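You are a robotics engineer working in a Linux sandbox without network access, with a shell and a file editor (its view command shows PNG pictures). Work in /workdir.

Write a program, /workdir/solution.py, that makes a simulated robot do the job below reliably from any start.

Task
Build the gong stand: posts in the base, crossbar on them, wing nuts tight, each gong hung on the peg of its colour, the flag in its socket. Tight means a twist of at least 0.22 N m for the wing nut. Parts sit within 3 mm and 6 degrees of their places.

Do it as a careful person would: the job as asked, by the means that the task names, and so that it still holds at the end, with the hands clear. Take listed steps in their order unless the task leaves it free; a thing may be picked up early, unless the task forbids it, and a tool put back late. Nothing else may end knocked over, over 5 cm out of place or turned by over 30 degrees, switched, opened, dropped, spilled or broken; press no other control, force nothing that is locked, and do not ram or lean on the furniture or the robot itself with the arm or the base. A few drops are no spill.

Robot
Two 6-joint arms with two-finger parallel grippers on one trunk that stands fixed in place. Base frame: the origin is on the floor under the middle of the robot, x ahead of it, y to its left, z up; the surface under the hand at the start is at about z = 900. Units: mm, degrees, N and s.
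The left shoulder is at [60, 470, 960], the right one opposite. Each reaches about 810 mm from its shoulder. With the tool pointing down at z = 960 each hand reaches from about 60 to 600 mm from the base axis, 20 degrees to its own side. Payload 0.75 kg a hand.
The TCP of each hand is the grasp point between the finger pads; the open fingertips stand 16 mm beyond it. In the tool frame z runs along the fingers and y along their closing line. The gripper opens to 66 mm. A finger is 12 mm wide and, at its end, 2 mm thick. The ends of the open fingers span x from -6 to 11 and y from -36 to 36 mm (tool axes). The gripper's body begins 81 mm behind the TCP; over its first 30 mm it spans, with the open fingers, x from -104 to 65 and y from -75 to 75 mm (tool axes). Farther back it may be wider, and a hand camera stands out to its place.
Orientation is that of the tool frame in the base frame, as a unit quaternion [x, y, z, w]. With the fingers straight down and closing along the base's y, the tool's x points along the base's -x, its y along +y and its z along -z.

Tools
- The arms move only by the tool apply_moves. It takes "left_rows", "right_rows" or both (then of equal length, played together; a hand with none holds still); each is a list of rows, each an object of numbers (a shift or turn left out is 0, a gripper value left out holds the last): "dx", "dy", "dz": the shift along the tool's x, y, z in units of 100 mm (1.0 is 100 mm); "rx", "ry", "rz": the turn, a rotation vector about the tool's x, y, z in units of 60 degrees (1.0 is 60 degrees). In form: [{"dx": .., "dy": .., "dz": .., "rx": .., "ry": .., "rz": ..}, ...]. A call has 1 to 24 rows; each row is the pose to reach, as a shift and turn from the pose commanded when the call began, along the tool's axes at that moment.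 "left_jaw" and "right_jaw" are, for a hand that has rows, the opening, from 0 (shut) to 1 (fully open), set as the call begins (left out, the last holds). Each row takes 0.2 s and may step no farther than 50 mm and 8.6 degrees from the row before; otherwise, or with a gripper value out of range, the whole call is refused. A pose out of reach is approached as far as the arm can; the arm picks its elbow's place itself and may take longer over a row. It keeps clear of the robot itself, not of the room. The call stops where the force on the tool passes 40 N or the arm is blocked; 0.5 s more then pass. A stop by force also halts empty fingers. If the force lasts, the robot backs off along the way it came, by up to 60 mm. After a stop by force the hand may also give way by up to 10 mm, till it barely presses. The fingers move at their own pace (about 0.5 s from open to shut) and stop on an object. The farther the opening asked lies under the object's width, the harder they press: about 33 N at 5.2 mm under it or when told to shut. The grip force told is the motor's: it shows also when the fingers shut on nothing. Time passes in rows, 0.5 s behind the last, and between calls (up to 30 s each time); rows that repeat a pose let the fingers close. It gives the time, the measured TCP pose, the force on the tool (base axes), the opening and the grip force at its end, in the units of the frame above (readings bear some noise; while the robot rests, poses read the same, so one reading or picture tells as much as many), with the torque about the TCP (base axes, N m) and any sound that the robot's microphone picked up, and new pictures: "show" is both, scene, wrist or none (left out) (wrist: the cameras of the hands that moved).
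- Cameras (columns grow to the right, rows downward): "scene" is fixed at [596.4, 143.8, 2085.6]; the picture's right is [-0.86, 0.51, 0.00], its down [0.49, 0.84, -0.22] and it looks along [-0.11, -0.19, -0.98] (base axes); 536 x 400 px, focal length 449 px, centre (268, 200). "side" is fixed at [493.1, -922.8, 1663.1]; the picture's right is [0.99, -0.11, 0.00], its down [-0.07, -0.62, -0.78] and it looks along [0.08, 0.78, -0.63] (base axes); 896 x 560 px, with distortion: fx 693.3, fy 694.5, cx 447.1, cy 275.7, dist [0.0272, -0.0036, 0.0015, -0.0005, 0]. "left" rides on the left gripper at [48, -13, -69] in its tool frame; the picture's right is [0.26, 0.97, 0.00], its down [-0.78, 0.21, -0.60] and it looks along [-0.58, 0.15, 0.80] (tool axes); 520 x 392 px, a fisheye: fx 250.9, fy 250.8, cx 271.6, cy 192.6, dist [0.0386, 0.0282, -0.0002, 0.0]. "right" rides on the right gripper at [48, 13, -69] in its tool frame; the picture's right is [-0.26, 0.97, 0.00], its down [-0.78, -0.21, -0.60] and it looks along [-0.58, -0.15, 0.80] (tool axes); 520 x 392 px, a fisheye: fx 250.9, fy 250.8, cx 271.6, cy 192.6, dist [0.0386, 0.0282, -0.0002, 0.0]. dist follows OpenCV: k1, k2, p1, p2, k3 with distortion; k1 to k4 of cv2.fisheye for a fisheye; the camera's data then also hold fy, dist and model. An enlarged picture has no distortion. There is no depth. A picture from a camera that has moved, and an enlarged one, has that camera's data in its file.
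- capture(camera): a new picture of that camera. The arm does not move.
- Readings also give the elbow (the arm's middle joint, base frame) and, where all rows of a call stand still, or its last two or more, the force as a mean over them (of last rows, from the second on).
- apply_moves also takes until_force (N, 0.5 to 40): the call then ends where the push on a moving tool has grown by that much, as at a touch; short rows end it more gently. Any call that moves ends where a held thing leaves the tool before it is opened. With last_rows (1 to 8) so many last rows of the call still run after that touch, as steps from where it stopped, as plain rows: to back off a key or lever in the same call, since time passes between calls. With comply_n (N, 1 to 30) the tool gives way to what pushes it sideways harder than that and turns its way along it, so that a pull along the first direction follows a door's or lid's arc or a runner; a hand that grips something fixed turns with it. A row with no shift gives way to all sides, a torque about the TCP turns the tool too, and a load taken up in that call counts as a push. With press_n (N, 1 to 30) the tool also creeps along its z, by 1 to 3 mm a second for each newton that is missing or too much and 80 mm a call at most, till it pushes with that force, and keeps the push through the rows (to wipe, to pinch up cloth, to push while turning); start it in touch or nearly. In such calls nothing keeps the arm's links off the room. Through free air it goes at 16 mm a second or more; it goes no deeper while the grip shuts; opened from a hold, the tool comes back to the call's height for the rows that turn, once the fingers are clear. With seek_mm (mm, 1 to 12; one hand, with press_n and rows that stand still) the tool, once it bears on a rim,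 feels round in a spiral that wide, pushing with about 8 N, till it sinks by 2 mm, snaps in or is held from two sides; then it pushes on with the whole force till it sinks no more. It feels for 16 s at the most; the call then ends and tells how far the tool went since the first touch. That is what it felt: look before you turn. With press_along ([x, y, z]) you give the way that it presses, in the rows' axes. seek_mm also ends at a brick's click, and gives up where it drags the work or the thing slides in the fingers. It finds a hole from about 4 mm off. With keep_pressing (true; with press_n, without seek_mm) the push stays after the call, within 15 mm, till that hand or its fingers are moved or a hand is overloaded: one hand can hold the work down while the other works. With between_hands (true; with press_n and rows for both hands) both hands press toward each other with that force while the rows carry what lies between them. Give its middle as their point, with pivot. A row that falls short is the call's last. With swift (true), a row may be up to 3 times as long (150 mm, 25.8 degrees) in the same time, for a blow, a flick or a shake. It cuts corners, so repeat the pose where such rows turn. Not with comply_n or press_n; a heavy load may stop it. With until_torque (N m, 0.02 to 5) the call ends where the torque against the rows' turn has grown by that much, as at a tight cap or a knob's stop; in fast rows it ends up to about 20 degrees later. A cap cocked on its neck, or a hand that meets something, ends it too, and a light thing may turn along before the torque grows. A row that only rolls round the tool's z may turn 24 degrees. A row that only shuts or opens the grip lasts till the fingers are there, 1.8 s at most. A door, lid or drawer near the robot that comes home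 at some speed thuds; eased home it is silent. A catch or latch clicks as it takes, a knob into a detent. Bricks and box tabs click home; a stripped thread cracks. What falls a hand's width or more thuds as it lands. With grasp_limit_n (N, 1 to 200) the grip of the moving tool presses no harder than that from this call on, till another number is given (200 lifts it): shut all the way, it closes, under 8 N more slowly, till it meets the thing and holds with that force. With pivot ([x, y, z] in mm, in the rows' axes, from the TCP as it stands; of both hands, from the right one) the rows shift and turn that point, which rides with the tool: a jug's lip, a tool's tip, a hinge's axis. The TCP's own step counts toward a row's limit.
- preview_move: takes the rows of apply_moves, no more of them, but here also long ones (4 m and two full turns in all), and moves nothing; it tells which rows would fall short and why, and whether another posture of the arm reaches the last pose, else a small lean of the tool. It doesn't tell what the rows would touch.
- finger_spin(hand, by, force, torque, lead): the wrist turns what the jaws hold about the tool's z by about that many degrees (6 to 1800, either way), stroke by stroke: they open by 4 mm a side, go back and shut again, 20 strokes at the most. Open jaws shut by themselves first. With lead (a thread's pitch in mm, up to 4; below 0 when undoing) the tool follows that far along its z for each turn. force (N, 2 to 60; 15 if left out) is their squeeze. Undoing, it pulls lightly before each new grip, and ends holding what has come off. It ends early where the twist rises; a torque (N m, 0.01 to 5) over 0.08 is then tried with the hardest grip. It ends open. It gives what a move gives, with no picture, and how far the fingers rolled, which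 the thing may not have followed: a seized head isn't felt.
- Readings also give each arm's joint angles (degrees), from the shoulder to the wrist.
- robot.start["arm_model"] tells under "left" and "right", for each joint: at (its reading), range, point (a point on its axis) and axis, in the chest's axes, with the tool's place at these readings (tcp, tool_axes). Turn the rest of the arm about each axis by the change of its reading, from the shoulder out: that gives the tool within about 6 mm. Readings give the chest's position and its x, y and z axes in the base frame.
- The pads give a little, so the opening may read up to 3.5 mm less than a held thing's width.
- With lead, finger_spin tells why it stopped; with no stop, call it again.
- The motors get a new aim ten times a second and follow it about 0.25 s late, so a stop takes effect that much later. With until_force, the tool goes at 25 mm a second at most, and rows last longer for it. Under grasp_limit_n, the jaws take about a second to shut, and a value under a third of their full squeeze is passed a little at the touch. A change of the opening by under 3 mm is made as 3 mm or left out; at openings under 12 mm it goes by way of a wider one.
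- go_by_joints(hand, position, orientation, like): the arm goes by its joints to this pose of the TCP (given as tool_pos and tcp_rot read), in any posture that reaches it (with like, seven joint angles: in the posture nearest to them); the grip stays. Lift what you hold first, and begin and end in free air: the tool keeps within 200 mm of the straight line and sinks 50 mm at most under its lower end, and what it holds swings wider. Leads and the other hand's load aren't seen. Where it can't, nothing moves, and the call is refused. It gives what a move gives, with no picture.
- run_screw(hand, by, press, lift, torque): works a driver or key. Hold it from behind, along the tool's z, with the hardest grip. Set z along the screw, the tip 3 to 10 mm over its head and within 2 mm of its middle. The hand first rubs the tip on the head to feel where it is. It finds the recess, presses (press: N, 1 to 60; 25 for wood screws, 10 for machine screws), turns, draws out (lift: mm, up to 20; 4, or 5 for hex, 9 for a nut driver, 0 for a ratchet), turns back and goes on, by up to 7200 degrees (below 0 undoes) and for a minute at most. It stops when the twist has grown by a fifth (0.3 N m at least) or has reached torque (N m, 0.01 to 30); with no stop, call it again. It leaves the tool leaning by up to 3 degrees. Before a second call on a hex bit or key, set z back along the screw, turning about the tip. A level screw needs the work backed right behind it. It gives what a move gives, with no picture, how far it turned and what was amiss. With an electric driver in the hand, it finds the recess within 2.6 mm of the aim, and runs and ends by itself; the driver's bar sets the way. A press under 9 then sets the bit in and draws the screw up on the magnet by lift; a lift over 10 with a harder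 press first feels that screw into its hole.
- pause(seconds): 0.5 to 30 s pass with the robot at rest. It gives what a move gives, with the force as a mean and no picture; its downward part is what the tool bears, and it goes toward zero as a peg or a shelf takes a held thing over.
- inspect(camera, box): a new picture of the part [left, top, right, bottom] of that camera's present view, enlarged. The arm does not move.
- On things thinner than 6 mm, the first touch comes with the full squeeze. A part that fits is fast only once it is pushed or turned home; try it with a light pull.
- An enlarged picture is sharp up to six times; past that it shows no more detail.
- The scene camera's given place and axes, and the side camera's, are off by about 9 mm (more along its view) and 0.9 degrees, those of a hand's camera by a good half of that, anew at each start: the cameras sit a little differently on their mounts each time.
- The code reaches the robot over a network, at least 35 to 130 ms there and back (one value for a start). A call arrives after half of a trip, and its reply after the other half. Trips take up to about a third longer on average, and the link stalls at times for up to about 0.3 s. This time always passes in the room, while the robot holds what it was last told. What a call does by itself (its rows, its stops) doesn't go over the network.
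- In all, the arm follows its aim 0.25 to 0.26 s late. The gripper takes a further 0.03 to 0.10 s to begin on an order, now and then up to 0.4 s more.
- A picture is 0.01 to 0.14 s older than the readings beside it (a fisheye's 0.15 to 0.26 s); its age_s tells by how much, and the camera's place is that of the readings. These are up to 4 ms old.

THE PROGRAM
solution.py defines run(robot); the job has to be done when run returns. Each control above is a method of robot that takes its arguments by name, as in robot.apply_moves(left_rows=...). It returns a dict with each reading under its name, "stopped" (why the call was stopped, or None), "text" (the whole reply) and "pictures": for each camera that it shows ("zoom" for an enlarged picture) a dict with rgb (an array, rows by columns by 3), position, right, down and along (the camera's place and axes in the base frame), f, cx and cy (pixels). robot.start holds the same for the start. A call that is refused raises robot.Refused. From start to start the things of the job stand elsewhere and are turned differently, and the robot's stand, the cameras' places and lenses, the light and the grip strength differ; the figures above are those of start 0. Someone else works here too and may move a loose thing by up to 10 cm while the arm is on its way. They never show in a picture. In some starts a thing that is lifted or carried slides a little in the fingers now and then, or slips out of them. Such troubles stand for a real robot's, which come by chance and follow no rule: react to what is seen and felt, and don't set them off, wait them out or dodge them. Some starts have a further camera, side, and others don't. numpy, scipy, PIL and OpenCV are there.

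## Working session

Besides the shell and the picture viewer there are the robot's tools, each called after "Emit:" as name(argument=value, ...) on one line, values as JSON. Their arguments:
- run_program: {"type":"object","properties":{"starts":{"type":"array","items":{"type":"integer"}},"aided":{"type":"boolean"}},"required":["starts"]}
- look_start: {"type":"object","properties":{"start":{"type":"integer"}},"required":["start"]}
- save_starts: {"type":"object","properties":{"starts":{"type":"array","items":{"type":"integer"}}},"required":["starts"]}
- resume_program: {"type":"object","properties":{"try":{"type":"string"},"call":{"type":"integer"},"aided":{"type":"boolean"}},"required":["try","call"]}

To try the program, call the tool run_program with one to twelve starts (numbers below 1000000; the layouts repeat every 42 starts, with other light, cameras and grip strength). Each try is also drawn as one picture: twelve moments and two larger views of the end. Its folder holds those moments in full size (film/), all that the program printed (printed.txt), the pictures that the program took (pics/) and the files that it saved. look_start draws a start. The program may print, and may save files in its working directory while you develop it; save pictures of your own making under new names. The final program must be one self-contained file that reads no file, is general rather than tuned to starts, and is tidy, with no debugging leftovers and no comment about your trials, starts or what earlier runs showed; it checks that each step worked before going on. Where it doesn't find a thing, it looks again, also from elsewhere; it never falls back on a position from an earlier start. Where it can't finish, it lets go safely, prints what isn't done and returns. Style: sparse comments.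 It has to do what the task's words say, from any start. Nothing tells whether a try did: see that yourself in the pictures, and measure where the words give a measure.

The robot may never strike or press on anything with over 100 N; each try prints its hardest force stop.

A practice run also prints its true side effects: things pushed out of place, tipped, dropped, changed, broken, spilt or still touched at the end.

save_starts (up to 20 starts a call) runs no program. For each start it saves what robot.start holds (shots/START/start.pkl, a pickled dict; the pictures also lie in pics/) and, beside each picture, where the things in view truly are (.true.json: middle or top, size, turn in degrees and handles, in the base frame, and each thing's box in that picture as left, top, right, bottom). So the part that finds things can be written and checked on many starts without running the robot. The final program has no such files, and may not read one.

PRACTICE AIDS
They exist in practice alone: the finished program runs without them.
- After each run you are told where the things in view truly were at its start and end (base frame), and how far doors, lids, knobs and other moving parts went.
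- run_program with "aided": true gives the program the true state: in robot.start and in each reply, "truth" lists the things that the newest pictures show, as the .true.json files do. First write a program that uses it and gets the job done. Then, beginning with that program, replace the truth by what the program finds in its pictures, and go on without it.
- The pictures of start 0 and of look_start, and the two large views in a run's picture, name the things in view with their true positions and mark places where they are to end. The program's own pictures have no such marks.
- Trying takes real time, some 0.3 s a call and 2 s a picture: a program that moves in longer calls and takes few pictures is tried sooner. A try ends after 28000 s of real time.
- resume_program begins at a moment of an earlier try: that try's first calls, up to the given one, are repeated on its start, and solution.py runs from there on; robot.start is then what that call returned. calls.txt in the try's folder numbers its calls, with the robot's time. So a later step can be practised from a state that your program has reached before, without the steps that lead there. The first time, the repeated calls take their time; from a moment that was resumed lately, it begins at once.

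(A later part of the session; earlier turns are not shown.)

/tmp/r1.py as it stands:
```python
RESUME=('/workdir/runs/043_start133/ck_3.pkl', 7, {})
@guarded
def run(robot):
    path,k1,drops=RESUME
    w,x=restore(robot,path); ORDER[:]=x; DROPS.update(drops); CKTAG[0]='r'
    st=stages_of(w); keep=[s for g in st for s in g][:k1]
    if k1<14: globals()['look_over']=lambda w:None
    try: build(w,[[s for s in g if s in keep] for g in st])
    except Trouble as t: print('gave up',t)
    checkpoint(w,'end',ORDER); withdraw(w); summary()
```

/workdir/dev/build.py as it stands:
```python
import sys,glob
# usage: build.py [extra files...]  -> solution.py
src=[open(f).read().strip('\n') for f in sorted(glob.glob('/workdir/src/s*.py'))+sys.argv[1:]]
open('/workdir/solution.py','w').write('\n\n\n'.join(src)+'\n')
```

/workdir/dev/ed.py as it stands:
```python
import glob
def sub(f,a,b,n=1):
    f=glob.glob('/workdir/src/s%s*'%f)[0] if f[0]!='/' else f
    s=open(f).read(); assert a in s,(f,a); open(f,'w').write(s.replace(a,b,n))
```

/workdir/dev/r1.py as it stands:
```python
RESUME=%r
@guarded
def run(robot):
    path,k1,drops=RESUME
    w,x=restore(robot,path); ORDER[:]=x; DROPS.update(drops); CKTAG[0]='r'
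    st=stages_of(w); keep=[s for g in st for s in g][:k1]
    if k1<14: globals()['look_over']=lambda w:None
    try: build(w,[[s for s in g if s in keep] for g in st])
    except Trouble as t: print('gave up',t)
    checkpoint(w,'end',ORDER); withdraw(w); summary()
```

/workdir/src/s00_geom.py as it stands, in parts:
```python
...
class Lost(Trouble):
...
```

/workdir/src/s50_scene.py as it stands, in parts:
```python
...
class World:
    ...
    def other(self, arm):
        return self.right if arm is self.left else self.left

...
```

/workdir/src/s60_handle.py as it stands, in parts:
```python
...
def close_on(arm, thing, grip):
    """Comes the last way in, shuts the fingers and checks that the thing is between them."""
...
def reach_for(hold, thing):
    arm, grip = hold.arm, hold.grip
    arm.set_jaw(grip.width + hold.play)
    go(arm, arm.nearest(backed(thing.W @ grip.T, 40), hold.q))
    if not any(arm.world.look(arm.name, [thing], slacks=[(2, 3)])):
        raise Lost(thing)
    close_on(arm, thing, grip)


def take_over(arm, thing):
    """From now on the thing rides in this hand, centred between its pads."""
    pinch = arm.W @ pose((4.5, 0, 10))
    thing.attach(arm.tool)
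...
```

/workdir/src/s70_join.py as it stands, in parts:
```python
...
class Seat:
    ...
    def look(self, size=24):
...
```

```bash
cd /workdir; grep -n "TROUBLE" -B7 -A10 runs/045_start143/log.txt | cut -c1-200 | tail -75
```

```text
450-[662 1130/1482] second_look 3.4s  blue gong True [422. 154. 933.]
451-[662 1130/1482] is_at 3.9s  blue gong gong holder  True [422. 154. 933.] [474. 201. 908.]
452-[662 1130/1482] refind 16.2s  blue gong None [422. 154. 933.]
453-[662 1130/1483] plan 0.6s blue gong ('left', 2.8, array([ 0. ,  0.5, -0.9]), array([ 0., -9., 57.])) ('right', 4.4, array([ 0., -1., -0.]), array([ 0., 11., 16.]))
454:[666 1140/1490] TROUBLE Lost the blue gong is not where it was thought to be reach_for<pick<bring<fetch<hang_gong<attempt 
455-[666 1140/1490] STEP 7 the blue gong on its peg
456-[669 1150/1496]   fit scene gong_holder q 0.89 sup 183 [-0.   0.6 -1.3 -0.1 -0.2 -0. ] sd [1.  1.  1.1 1.  1.  1. ]
457-[671 1153/1499]   fit left blue_gong q 0.81 sup 77 [ 0.2 -1.5 -0.8  0.3  0.3  0.8] sd [1.4 1.4 1.3 1.1 1.2 1.3]
458-[671 1153/1499] second_look 3.0s  blue gong True [422. 154. 933.]
459-[671 1153/1499] is_at 3.5s  blue gong gong holder  True [422. 154. 933.] [474. 201. 908.]
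460-[671 1153/1499] refind 9.5s  blue gong None [422. 154. 933.]
461-[671 1153/1500] plan 0.6s blue gong ('left', 3.0, array([ 0. ,  0.5, -0.9]), array([ 0., -9., 57.])) ('right', 4.4, array([ 0., -1., -0.]), array([ 0., 11., 16.]))
462:[675 1166/1508] TROUBLE Lost the blue gong is not where it was thought to be reach_for<pick<bring<fetch<hang_gong<attempt 
463-[675 1166/1508] STEP 8 the white gong on its peg
464-[678 1176/1514]   fit scene gong_holder q 0.89 sup 184 [-0.1  0.6 -1.3 -0.1 -0.2 -0. ] sd [1.  1.  1.1 1.  1.  1. ]
465-[680 1180/1517]   fit left blue_gong q 0.82 sup 78 [ 0.5 -1.3 -0.1  0.2  0.2  0.3] sd [1.4 1.4 1.4 1.1 1.1 1.2]
466-[680 1180/1517] second_look 3.3s  blue gong True [422. 154. 933.]
467-[680 1180/1517] is_at 3.8s  blue gong gong holder  True [422. 154. 933.] [474. 201. 908.]
468-[680 1180/1517] refind 9.8s  blue gong None [422. 154. 933.]
469-[680 1180/1518] plan 0.7s white gong ('left', 5.6, array([ 0. ,  0.9, -0.5]), array([  0., -12.,  52.])) ('left', 11.2, array([ 0. ,  0.9, -0.5]), array([  0., -12.,  52.]))
470-[684 1193/1526]   fit left white_gong q 0.67 sup 73 [-0.7 -0.6  1.7 -0.5 -1.2  0.9] sd [2.4 2.2 2.1 3.  3.2 3.1]
471-[687 1195/1528]   fit left white_gong q 0.73 sup 72 [ 0.4 -0.3  0.1  0.2  0.   0.1] sd [1.1 1.1 1.2 1.1 1.2 1.3]
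472-[691 1200/1533] closed left white gong 19.2 20
473-[693 1202/1536]   fit left white_gong q 0.84 sup 65 [ 0.8 -0.5  0.1 -0.2  1.8 -0.4] sd [2.2 1.2 2.2 2.4 4.2 2.3]
474-[693 1202/1537] plan 0.5s white gong ('left', 0.0, array([-0. ,  0.9, -0.5]), array([ -0., -12.,  54.])) ('left', 9.6, array([-0. ,  0.9, -0.5]), array([ -0., -12.,  54.]))
475-[694 1202/1542] STOP apply_moves stopped in row 3 (left hand): the held thing left the tool; the commanded pose is now the measured one
476:[694 1206/1542] TROUBLE Slipped the white gong slipped from the left hand review<send<_send2<_send4<play<follow<travel<go<enter<hang_gong<attempt 
477-[694 1206/1542] STEP 8 the white gong on its peg
478-[696 1209/1543] shed 1.8s left None
479-[699 1219/1550]   fit scene gong_holder q 0.89 sup 184 [-0.1  0.6 -1.3 -0.1 -0.2 -0. ] sd [1.6 1.6 1.1 1.  1.  1.3]
480-[701 1222/1553]   fit left white_gong q 0.66 sup 94 [ 0.3 -1.6 -0.1  0.3 -0.2  1.6] sd [3.6 3.6 2.8 3.8 3.8 9.9]
481-[701 1222/1553] second_look 3.0s  white gong True [437. 210. 943.]
482-[701 1222/1553] is_at 3.6s  white gong gong holder  True [437. 210. 943.] [474. 201. 908.]
483-[701 1222/1553] refind 9.6s  white gong None [437. 210. 943.]
484-[701 1222/1554] plan 0.7s white gong ('left', 5.3, array([ 0. ,  0.9, -0.5]), array([  0., -12.,  52.])) ('left', 10.9, array([ 0. ,  0.9, -0.5]), array([  0., -12.,  52.]))
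485-[705 1236/1563]   fit left white_gong q 0.66 sup 70 [-0.5 -0.7  1.2 -0.3 -0.4 -0.3] sd [2.3 2.9 2.5 3.6 3.2 3.1]
486-[707 1237/1565]   fit left white_gong q 0.70 sup 69 [ 0.1 -0.2 -0.1 -0.   0.2 -0.4] sd [1.2 1.1 1.3 1.2 1.1 1.2]
--
550-[800 1377/1729] CHECKPOINT 10 call 800 rss 409
551-[800 1377/1729] STEP 10 the yellow gong on its peg
552-[800 1377/1730] plan 1.1s yellow gong ('left', 6.0, array([ 0. ,  0.5, -0.9]), array([ 0., -9., 71.])) ('right', 4.2, array([ 0., -1., -0.]), array([ 0., 11., 50.]))
553-[804 1390/1737]   fit left yellow_gong q 0.91 sup 25 [ 0.3  0.4 -2.7  0.3  0.1 -0.2] sd [3.2 2.7 2.1 3.  3.2 3.3]
554-[809 1394/1741]   fit left yellow_gong q 0.90 sup 23 [ 0.1 -0.  -1.4  0.   0.2  0. ] sd [1.1 1.1 1.2 1.1 1.1 1.2]
555-[815 1401/1746] closed left yellow gong 19.2 20
556-[816 1401/1748] STOP apply_moves stopped in row 7 (left hand): the held thing left the tool; the commanded pose is now the measured one
557:[816 1403/1748] TROUBLE Slipped the yellow gong slipped from the left hand review<send<_send2<_send4<play<line<pick<bring<fetch<hang_gong<attempt 
558-[816 1403/1748] STEP 10 the yellow gong on its peg
559-[818 1406/1751] shed 2.8s left None
560-[824 1426/1764]   fit scene gong_holder q 0.90 sup 188 [-0.4  0.8 -1.6 -0.  -0.2 -0.2] sd [1.3 1.3 1.1 1.  1.  1.2]
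561-[826 1430/1767]   fit left yellow_gong q 0.74 sup 98 [ 0.5 -2.3 -0.4  0.7  0.1  0.7] sd [3.5 3.4 2.8 3.8 3.8 9.9]
562-[826 1430/1767] second_look 3.2s  yellow gong True [494. 136. 941.]
563-[826 1430/1767] is_at 3.9s  yellow gong gong holder  True [494. 136. 941.] [472. 202. 908.]
564-[826 1430/1767] refind 16.5s  yellow gong None [494. 136. 941.]
565-[826 1430/1768] plan 0.9s yellow gong ('left', 5.4, array([ 0. ,  0.9, -0.5]), array([  0., -12.,  66.])) ('right', 7.4, array([ 0. , -1. , -0.3]), array([ 0., 12., 45.]))
566-[831 1445/1779]   fit left yellow_gong q 0.79 sup 84 [-0.3 -0.9 -0.5 -0.2  0.1 -1.1] sd [2.4 2.9 2.5 3.7 3.2 3.1]
567-[834 1447/1781]   fit left yellow_gong q 0.81 sup 75 [ 0.3  0.1  0.7 -0.1  0.  -0.5] sd [1.2 1.1 1.4 1.2 1.1 1.3]
--
673-[1004 1745/2105]   fit right orange_gong q 0.85 sup 90 [-0.3  0.1 -0.2  0.3  0.   0.6] sd [1.9 1.7 1.2 3.8 3.8 6.2]
674-[1005 1745/2106]   fit left crossbar q 0.65 sup 285 [ 0.6 -0.9 -0.6 -0.2  0.3 -0. ] sd [1.2 1.2 1.1 1.  1.1 1. ]
675-[1005 1745/2107]   fit left orange_gong q 0.82 sup 91 [ 0.  -0.1  0.1 -0.   0.7 -0.2] sd [1.4 1.2 1.1 1.3 2.1 4.6]
676-[1005 1745/2107] seat release  [ 0.2  0.  -3.1] [ 0.5  1.8 -1.1] doubt 0.3
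677-[1005 1745/2107] CHECKPOINT 7 call 1005 rss 409
678-[1005 1745/2107] STEP 7 the blue gong on its peg
679-[1005 1745/2108] plan 0.7s blue gong ('left', 2.9, array([ 0. ,  0.5, -0.9]), array([ 0., -9., 57.])) ('right', 4.5, array([ 0., -1., -0.]), array([ 0., 11., 36.]))
680:[1010 1761/2117] TROUBLE Lost the blue gong is not where it was thought to be reach_for<pick<bring<fetch<hang_gong<attempt 
681-[1010 1761/2117] STEP 7 the blue gong on its peg
682-[1017 1782/2130]   fit scene gong_holder q 0.91 sup 192 [ 0.2  0.6 -1.6 -0.  -0.2 -0. ] sd [1.9 1.8 1.1 1.  1.  1.5]
683-[1019 1787/2134]   fit left blue_gong q 0.82 sup 79 [ 0.1 -1.1 -0.6  0.3  0.3  0.1] sd [1.4 1.4 1.3 1.1 1.1 1.2]
684-[1019 1787/2134] second_look 3.9s  blue gong True [421. 155. 933.]
685-[1019 1787/2134] is_at 5.1s  blue gong gong holder  True [421. 155. 933.] [472. 202. 908.]
686-[1019 1787/2134] refind 16.9s  blue gong None [421. 155. 933.]
687-[1019 1787/2135] plan 0.8s blue gong ('left', 3.1, array([ 0. ,  0.5, -0.9]), array([ 0., -9., 57.])) ('right', 5.4, array([ 0., -1., -0.]), array([ 0., 11., 36.]))
688-[1023 1799/2142]   fit left blue_gong q 0.86 sup 48 [ 1.  -0.1 -1.   0.3  0.3 -0.6] sd [2.1 2.2 2.1 3.  3.  3.1]
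689-[1031 1808/2149] closed left blue gong 18.9 20
690-[1033 1810/2153] plan 0.7s blue gong ('left', 0.0, array([ 0. ,  0.5, -0.9]), array([ -0., -10.,  58.])) ('right', 5.4, array([ 0., -1., -0.]), array([ 0., 11., 36.]))
```

```bash
cd /workdir; cat dev/res.py; cat dev/h.py | head -120
```

```text
import sys,glob,os
# usage: res.py run tag k1 [drops dict]
run,tag,k1=sys.argv[1:4]
p=glob.glob('/workdir/runs/%s*/ck_%s.pkl'%(run,tag))[0]
open('/tmp/r1.py','w').write(open('/workdir/dev/r1.py').read().replace('%r',repr((p,int(k1),eval(sys.argv[4]) if len(sys.argv)>4 else {})),1))
os.system('cd /workdir/dev; python3 build.py h.py /tmp/r1.py')
print(os.path.basename(os.path.dirname(p)),[l for l in open(os.path.dirname(p)+'/log.txt') if 'CHECKPOINT '+tag+' ' in l])
# ---- dev harness
import resource, pickle, io, time, sys, glob, traceback
DOWN=np.diag([-1.0,1,-1])
np.set_printoptions(precision=2,suppress=True,linewidth=200)
T0=time.time(); LOGF=[]
def log(*a):
    LOGF.append('[%d %.0f/%.0f] '%(NCALL[0],SIMT[0],time.time()-T0)+' '.join(str(np.round(x,2)) if isinstance(x,(np.ndarray,float)) else str(x) for x in a))
    open('log.txt','a').write(LOGF[-1]+'\n')
NCALL=[0]; SIMT=[0]; TRUTH={}
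class Counting:
    def __init__(s,r): s.r=r; s.start=r.start; s.Refused=r.Refused
    def __getattr__(s,n):
        def f(**k):
            r=getattr(s.r,n)(**k); NCALL[0]+=1
            if r.get('stopped'): log('STOP',n,r['stopped'])
            if 'sound' in r or 'ound' in r.get('text',''): log('SOUND',r.get('sound'),[l for l in r['text'].split('\n') if 'ound' in l])
            if 't' in r: SIMT[0]=r['t']
            if r.get('truth'): TRUTH['last']=r['truth']
            return r
        return f
NPIC=[0]
def _note(self,view,camera,thing,placed,others,fit):
    NPIC[0]+=1; name=getattr(thing,'name','fingers').replace(' ','_')
    im=view.rgb[:,:,::-1].astype(np.uint8)
    for d,col in((np.zeros(6),(0,0,255)),(fit.d,(0,255,0))):
        for p in fit.outline(view,d).uv[::1 if col[1] else 2]: cv2.circle(im,tuple(int(x*16) for x in p),10,col,-1,cv2.LINE_AA,4)
    ids={id(t.kind.shape):i for i,t in enumerate(self.things)}; ids.update({id(FINGERS[1]):'f1',id(FINGERS[-1]):'f-1',id(HAND_SHAPE):'h',id(FOREARM_SHAPE):'a',id(OWN_HAND_SHAPE):'o'})
    pickle.dump(dict(call=NCALL[0],camera=camera,name=name,T=view.T,focal=view.focal,centre=view.centre,dist=view.dist,placed=[(ids[id(a)],b) for a,b in placed],others=[(ids[id(a)],b) for a,b in others],cov=fit.root@fit.root.T,pivot=fit.pivot,d=fit.d,q=fit.quality,sup=fit.support,sum=int(view.rgb.sum())),open('fits.pkl','ab'))
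    cv2.putText(im,'%.2f'%fit.quality,(4,30),0,.5,(0,255,255),1)
    cv2.imwrite('f%04d_%s_%s.jpg'%(NCALL[0],camera,name),im,[1,75])
    log('  fit',camera,name,'q %.2f sup %d'%(fit.quality,fit.support),fit.d.round(1),'sd',np.sqrt(np.diag(fit.root@fit.root.T)).round(1))
_fit_init=Fit.__init__
def _fit_init2(s,*a,**k):
    _fit_init(s,*a,**k); f=sys._getframe(1)
    if f.f_code.co_name=='observe' and NOTE[0]: L=f.f_locals; _note(L['self'],L['view'],L['camera'],L['thing'],L['placed'],L['others'],s)
Fit.__init__=_fit_init2; NOTE=[True]
class _P(pickle.Pickler):
    def persistent_id(s,o):
        if isinstance(o,Counting): return ('robot',)
        if isinstance(o,Kind): return ('kind',s.kinds[id(o)])
        if isinstance(o,type) and globals().get(o.__name__) is o and o.__module__==World.__module__: return ('cls',o.__name__)
    def reducer_override(s,o):
        if type(o).__module__==World.__module__ and not isinstance(o,(type,tuple)) and hasattr(o,'__dict__') and not callable(o):
            return object.__new__,(type(o),),o.__dict__
        if isinstance(o,(Grip,Hold,Place,Step)): return type(o),tuple(o)
        return NotImplemented
def checkpoint(w,tag,extra=None):
    f=open('ck_%s.pkl'%tag,'wb'); p=_P(f); p.kinds={id(t.kind):i for i,t in enumerate(w.things)}
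    for v in w.whole.values(): v.maps={}
    p.dump((w,NCALL[0],extra)); f.close(); log('CHECKPOINT',tag,'call',NCALL[0],'rss',resource.getrusage(0).ru_maxrss//1000)
def restore(robot,path):
    class Rb: start=pickle.load(open('/workdir/shots/0/start.pkl','rb'))
    kinds=[t.kind for t in World(Rb).things]
    class U(pickle.Unpickler):
        def persistent_load(s,i): return robot if i[0]=='robot' else kinds[i[1]] if i[0]=='kind' else globals()[i[1]]
    w,NCALL[0],extra=U(open(path,'rb')).load(); w.threaded=getattr(w,'threaded',set()); w.tight=set(w.tight)
    for t in w.things: t.fumbled=getattr(t,'fumbled',0)
    return w,extra
GONG_SLOT=dict(white=(0,-38),yellow=(58,38),orange=(-58,38),red=(-58,-38),green=(0,38),blue=(58,-38))
def from_truth(w,T):
    g=lambda n:[t for t in T if t['name']==n]
    def put(th,t,z=900,sg=(2,2,.1,.05,.05,1.5)):
        R=rot(Z,t['yaw']); c=np.array(t['centre'])-R@th.kind.centre; c[2]=z
        th.put(pose(c,R),sg); th.found=True
    b=dict(g('gong stand base')[0]); b['yaw']=b['yaw']%180-180; put(w.base,b); put(w.bar,g('crossbar')[0])
    ps=g('square post'); fl=g('wind flag')[0]; ps.sort(key=lambda t:-norm(np.subtract(t['centre'],fl['centre'])))
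    put(w.post_holder,ps[1])
    t=g('white gong')[0]; put(w.gong_holder,dict(yaw=t['yaw'],centre=t['centre']+rot(Z,t['yaw'])@(0,38,0)))
    for p,x in zip(w.posts,(-50,0)): p.put(w.post_holder.W@pose((x,0,5)),(.5,.5,.2,.7,.7,1.5),w.post_holder); p.found=True
    w.flag.put(w.post_holder.W@pose((50,0,4.7)),(.4,.4,.3,2,2,4),w.post_holder); w.flag.found=True
    for c,th in w.gongs.items(): th.put(w.gong_holder.W@pose((*GONG_SLOT[c],5)),(.5,.3,.2,1,.3,.7),w.gong_holder); th.found=True
    for n,t in zip(w.nuts,g('wing nut')):
        W=pose((*t['centre'][:2],908.5),rot(Z,t['yaw'])@rot(X,90))@pose((0,0,-11.5)); n.put(W,(2,.1,2,1,3,6)); n.found=True
    w.front=w.bar.centre[0]-30
def guarded(f):
    def run(robot):
        try: f(Counting(robot))
        except Exception: log(traceback.format_exc()); print(traceback.format_exc()[-900:])
        print('calls',NCALL[0],'real %.0f'%(time.time()-T0))
    return run
def snap(w,tag,points,cam='side',margin=30):
    p=w.robot.start['pictures'].get(cam) if 'pictures' in w.robot.start else None
    v=w.whole[cam]; uv=v.pixels(np.reshape(points,(-1,3))); c=uv.mean(0); h=np.ptp(uv,axis=0).max()/2+margin*v.scale(np.reshape(points,(-1,3))[0])
    b=np.clip([c[0]-h*1.6,c[1]-h,c[0]+h*1.6,c[1]+h],0,[v.width,v.height]*2)
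    r=w.robot.inspect(camera=cam,box=b.tolist()); cv2.imwrite('s%04d_%s.jpg'%(NCALL[0],tag),r['pictures']['zoom']['rgb'][:,:,::-1])
def tr(name):
    return [(t['centre'],t['yaw']) for t in TRUTH.get('last',[]) if name in t['name']]
_send=Arm.send
def _send2(self,aims,jaw=None,**how):
    r=_send(self,aims,jaw,**how)
    open('moves.txt','a').write(' '.join(map(str,[NCALL[0],self.side,*self.aim.round(3),*self.q.round(3),*self.wrench,*self.way.round(2),*self.bias.round(3),self.width]))+'\n')
    return r
Arm.send=_send2

def _report(self,t):
    tb=traceback.extract_tb(t.__traceback__); log('TROUBLE',type(t).__name__,t,'<'.join(f.name for f in tb[:0:-1] if f.name!='g'), '' if isinstance(t,Trouble) else 'BUG '+''.join(traceback.format_tb(t.__traceback__)[-3:]))
def _wrap(name,owner=None):
    f=getattr(owner,name) if owner else globals()[name]
    def g(*a,**k):
        t=time.time(); r=f(*a,**k)
        if name=='plan': log('plan %.1fs'%(time.time()-t),a[1].name,*[(h.arm.name,round(float(h.cost),1),h.grip.T[:3,2].round(1),h.grip.T[:3,3].round()) for h in r or ()])
        elif owner is Seat: log('seat',name,a[1:] if name=='hover' else '',a[0].misses().ravel().round(1),a[0].arm.wrench[:3],'doubt %.1f'%max(a[0].doubts(),key=COST)[0])
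        elif name=='pull_tight': log(name,*r,a[0].width,a[0].wrench)
        elif name=='close_on': log('closed',a[0].name,a[1].name,a[0].width,a[2].width)
        else: log(name,'%.1fs'%(time.time()-t),*[getattr(x,'name','') for x in a],r,*[x.centre.round() for x in a if isinstance(x,Thing)])
        return r
    setattr(owner,name,g) if owner else globals().__setitem__(name,g)
for _n in ('plan','close_on','pass_to','put_down','shed','pull_tight','refind','draw_near','make_room','locate','calibrate','second_look','is_at','look_over'): _wrap(_n)
_rake=rake
def rake(w,t):
    log('RAKE',t.name,t.centre.round()); return _rake(w,t)
for _n in ('hover','touched','release','watch','probe'): _wrap(_n,Seat)

_tv=top_view
def top_view(w,c):
    v=_tv(w,c); cv2.imwrite('top%04d.jpg'%NCALL[0],v.rgb[:,:,::-1]); pickle.dump(dict(rgb=v.rgb,f=v.focal[0],position=v.T[:3,3],cx=v.centre[0]+.5,cy=v.centre[1]+.5,right=X,down=-Y,along=-Z),open('top%04d.pkl'%NCALL[0],'wb')); return v

_attempt=attempt; STAGES=[]; NATT=[0]; CKTAG=['']
def attempt(w,step,trouble,afresh):
    k=[s for st in STAGES for s in st].index(step) if STAGES else -1
```

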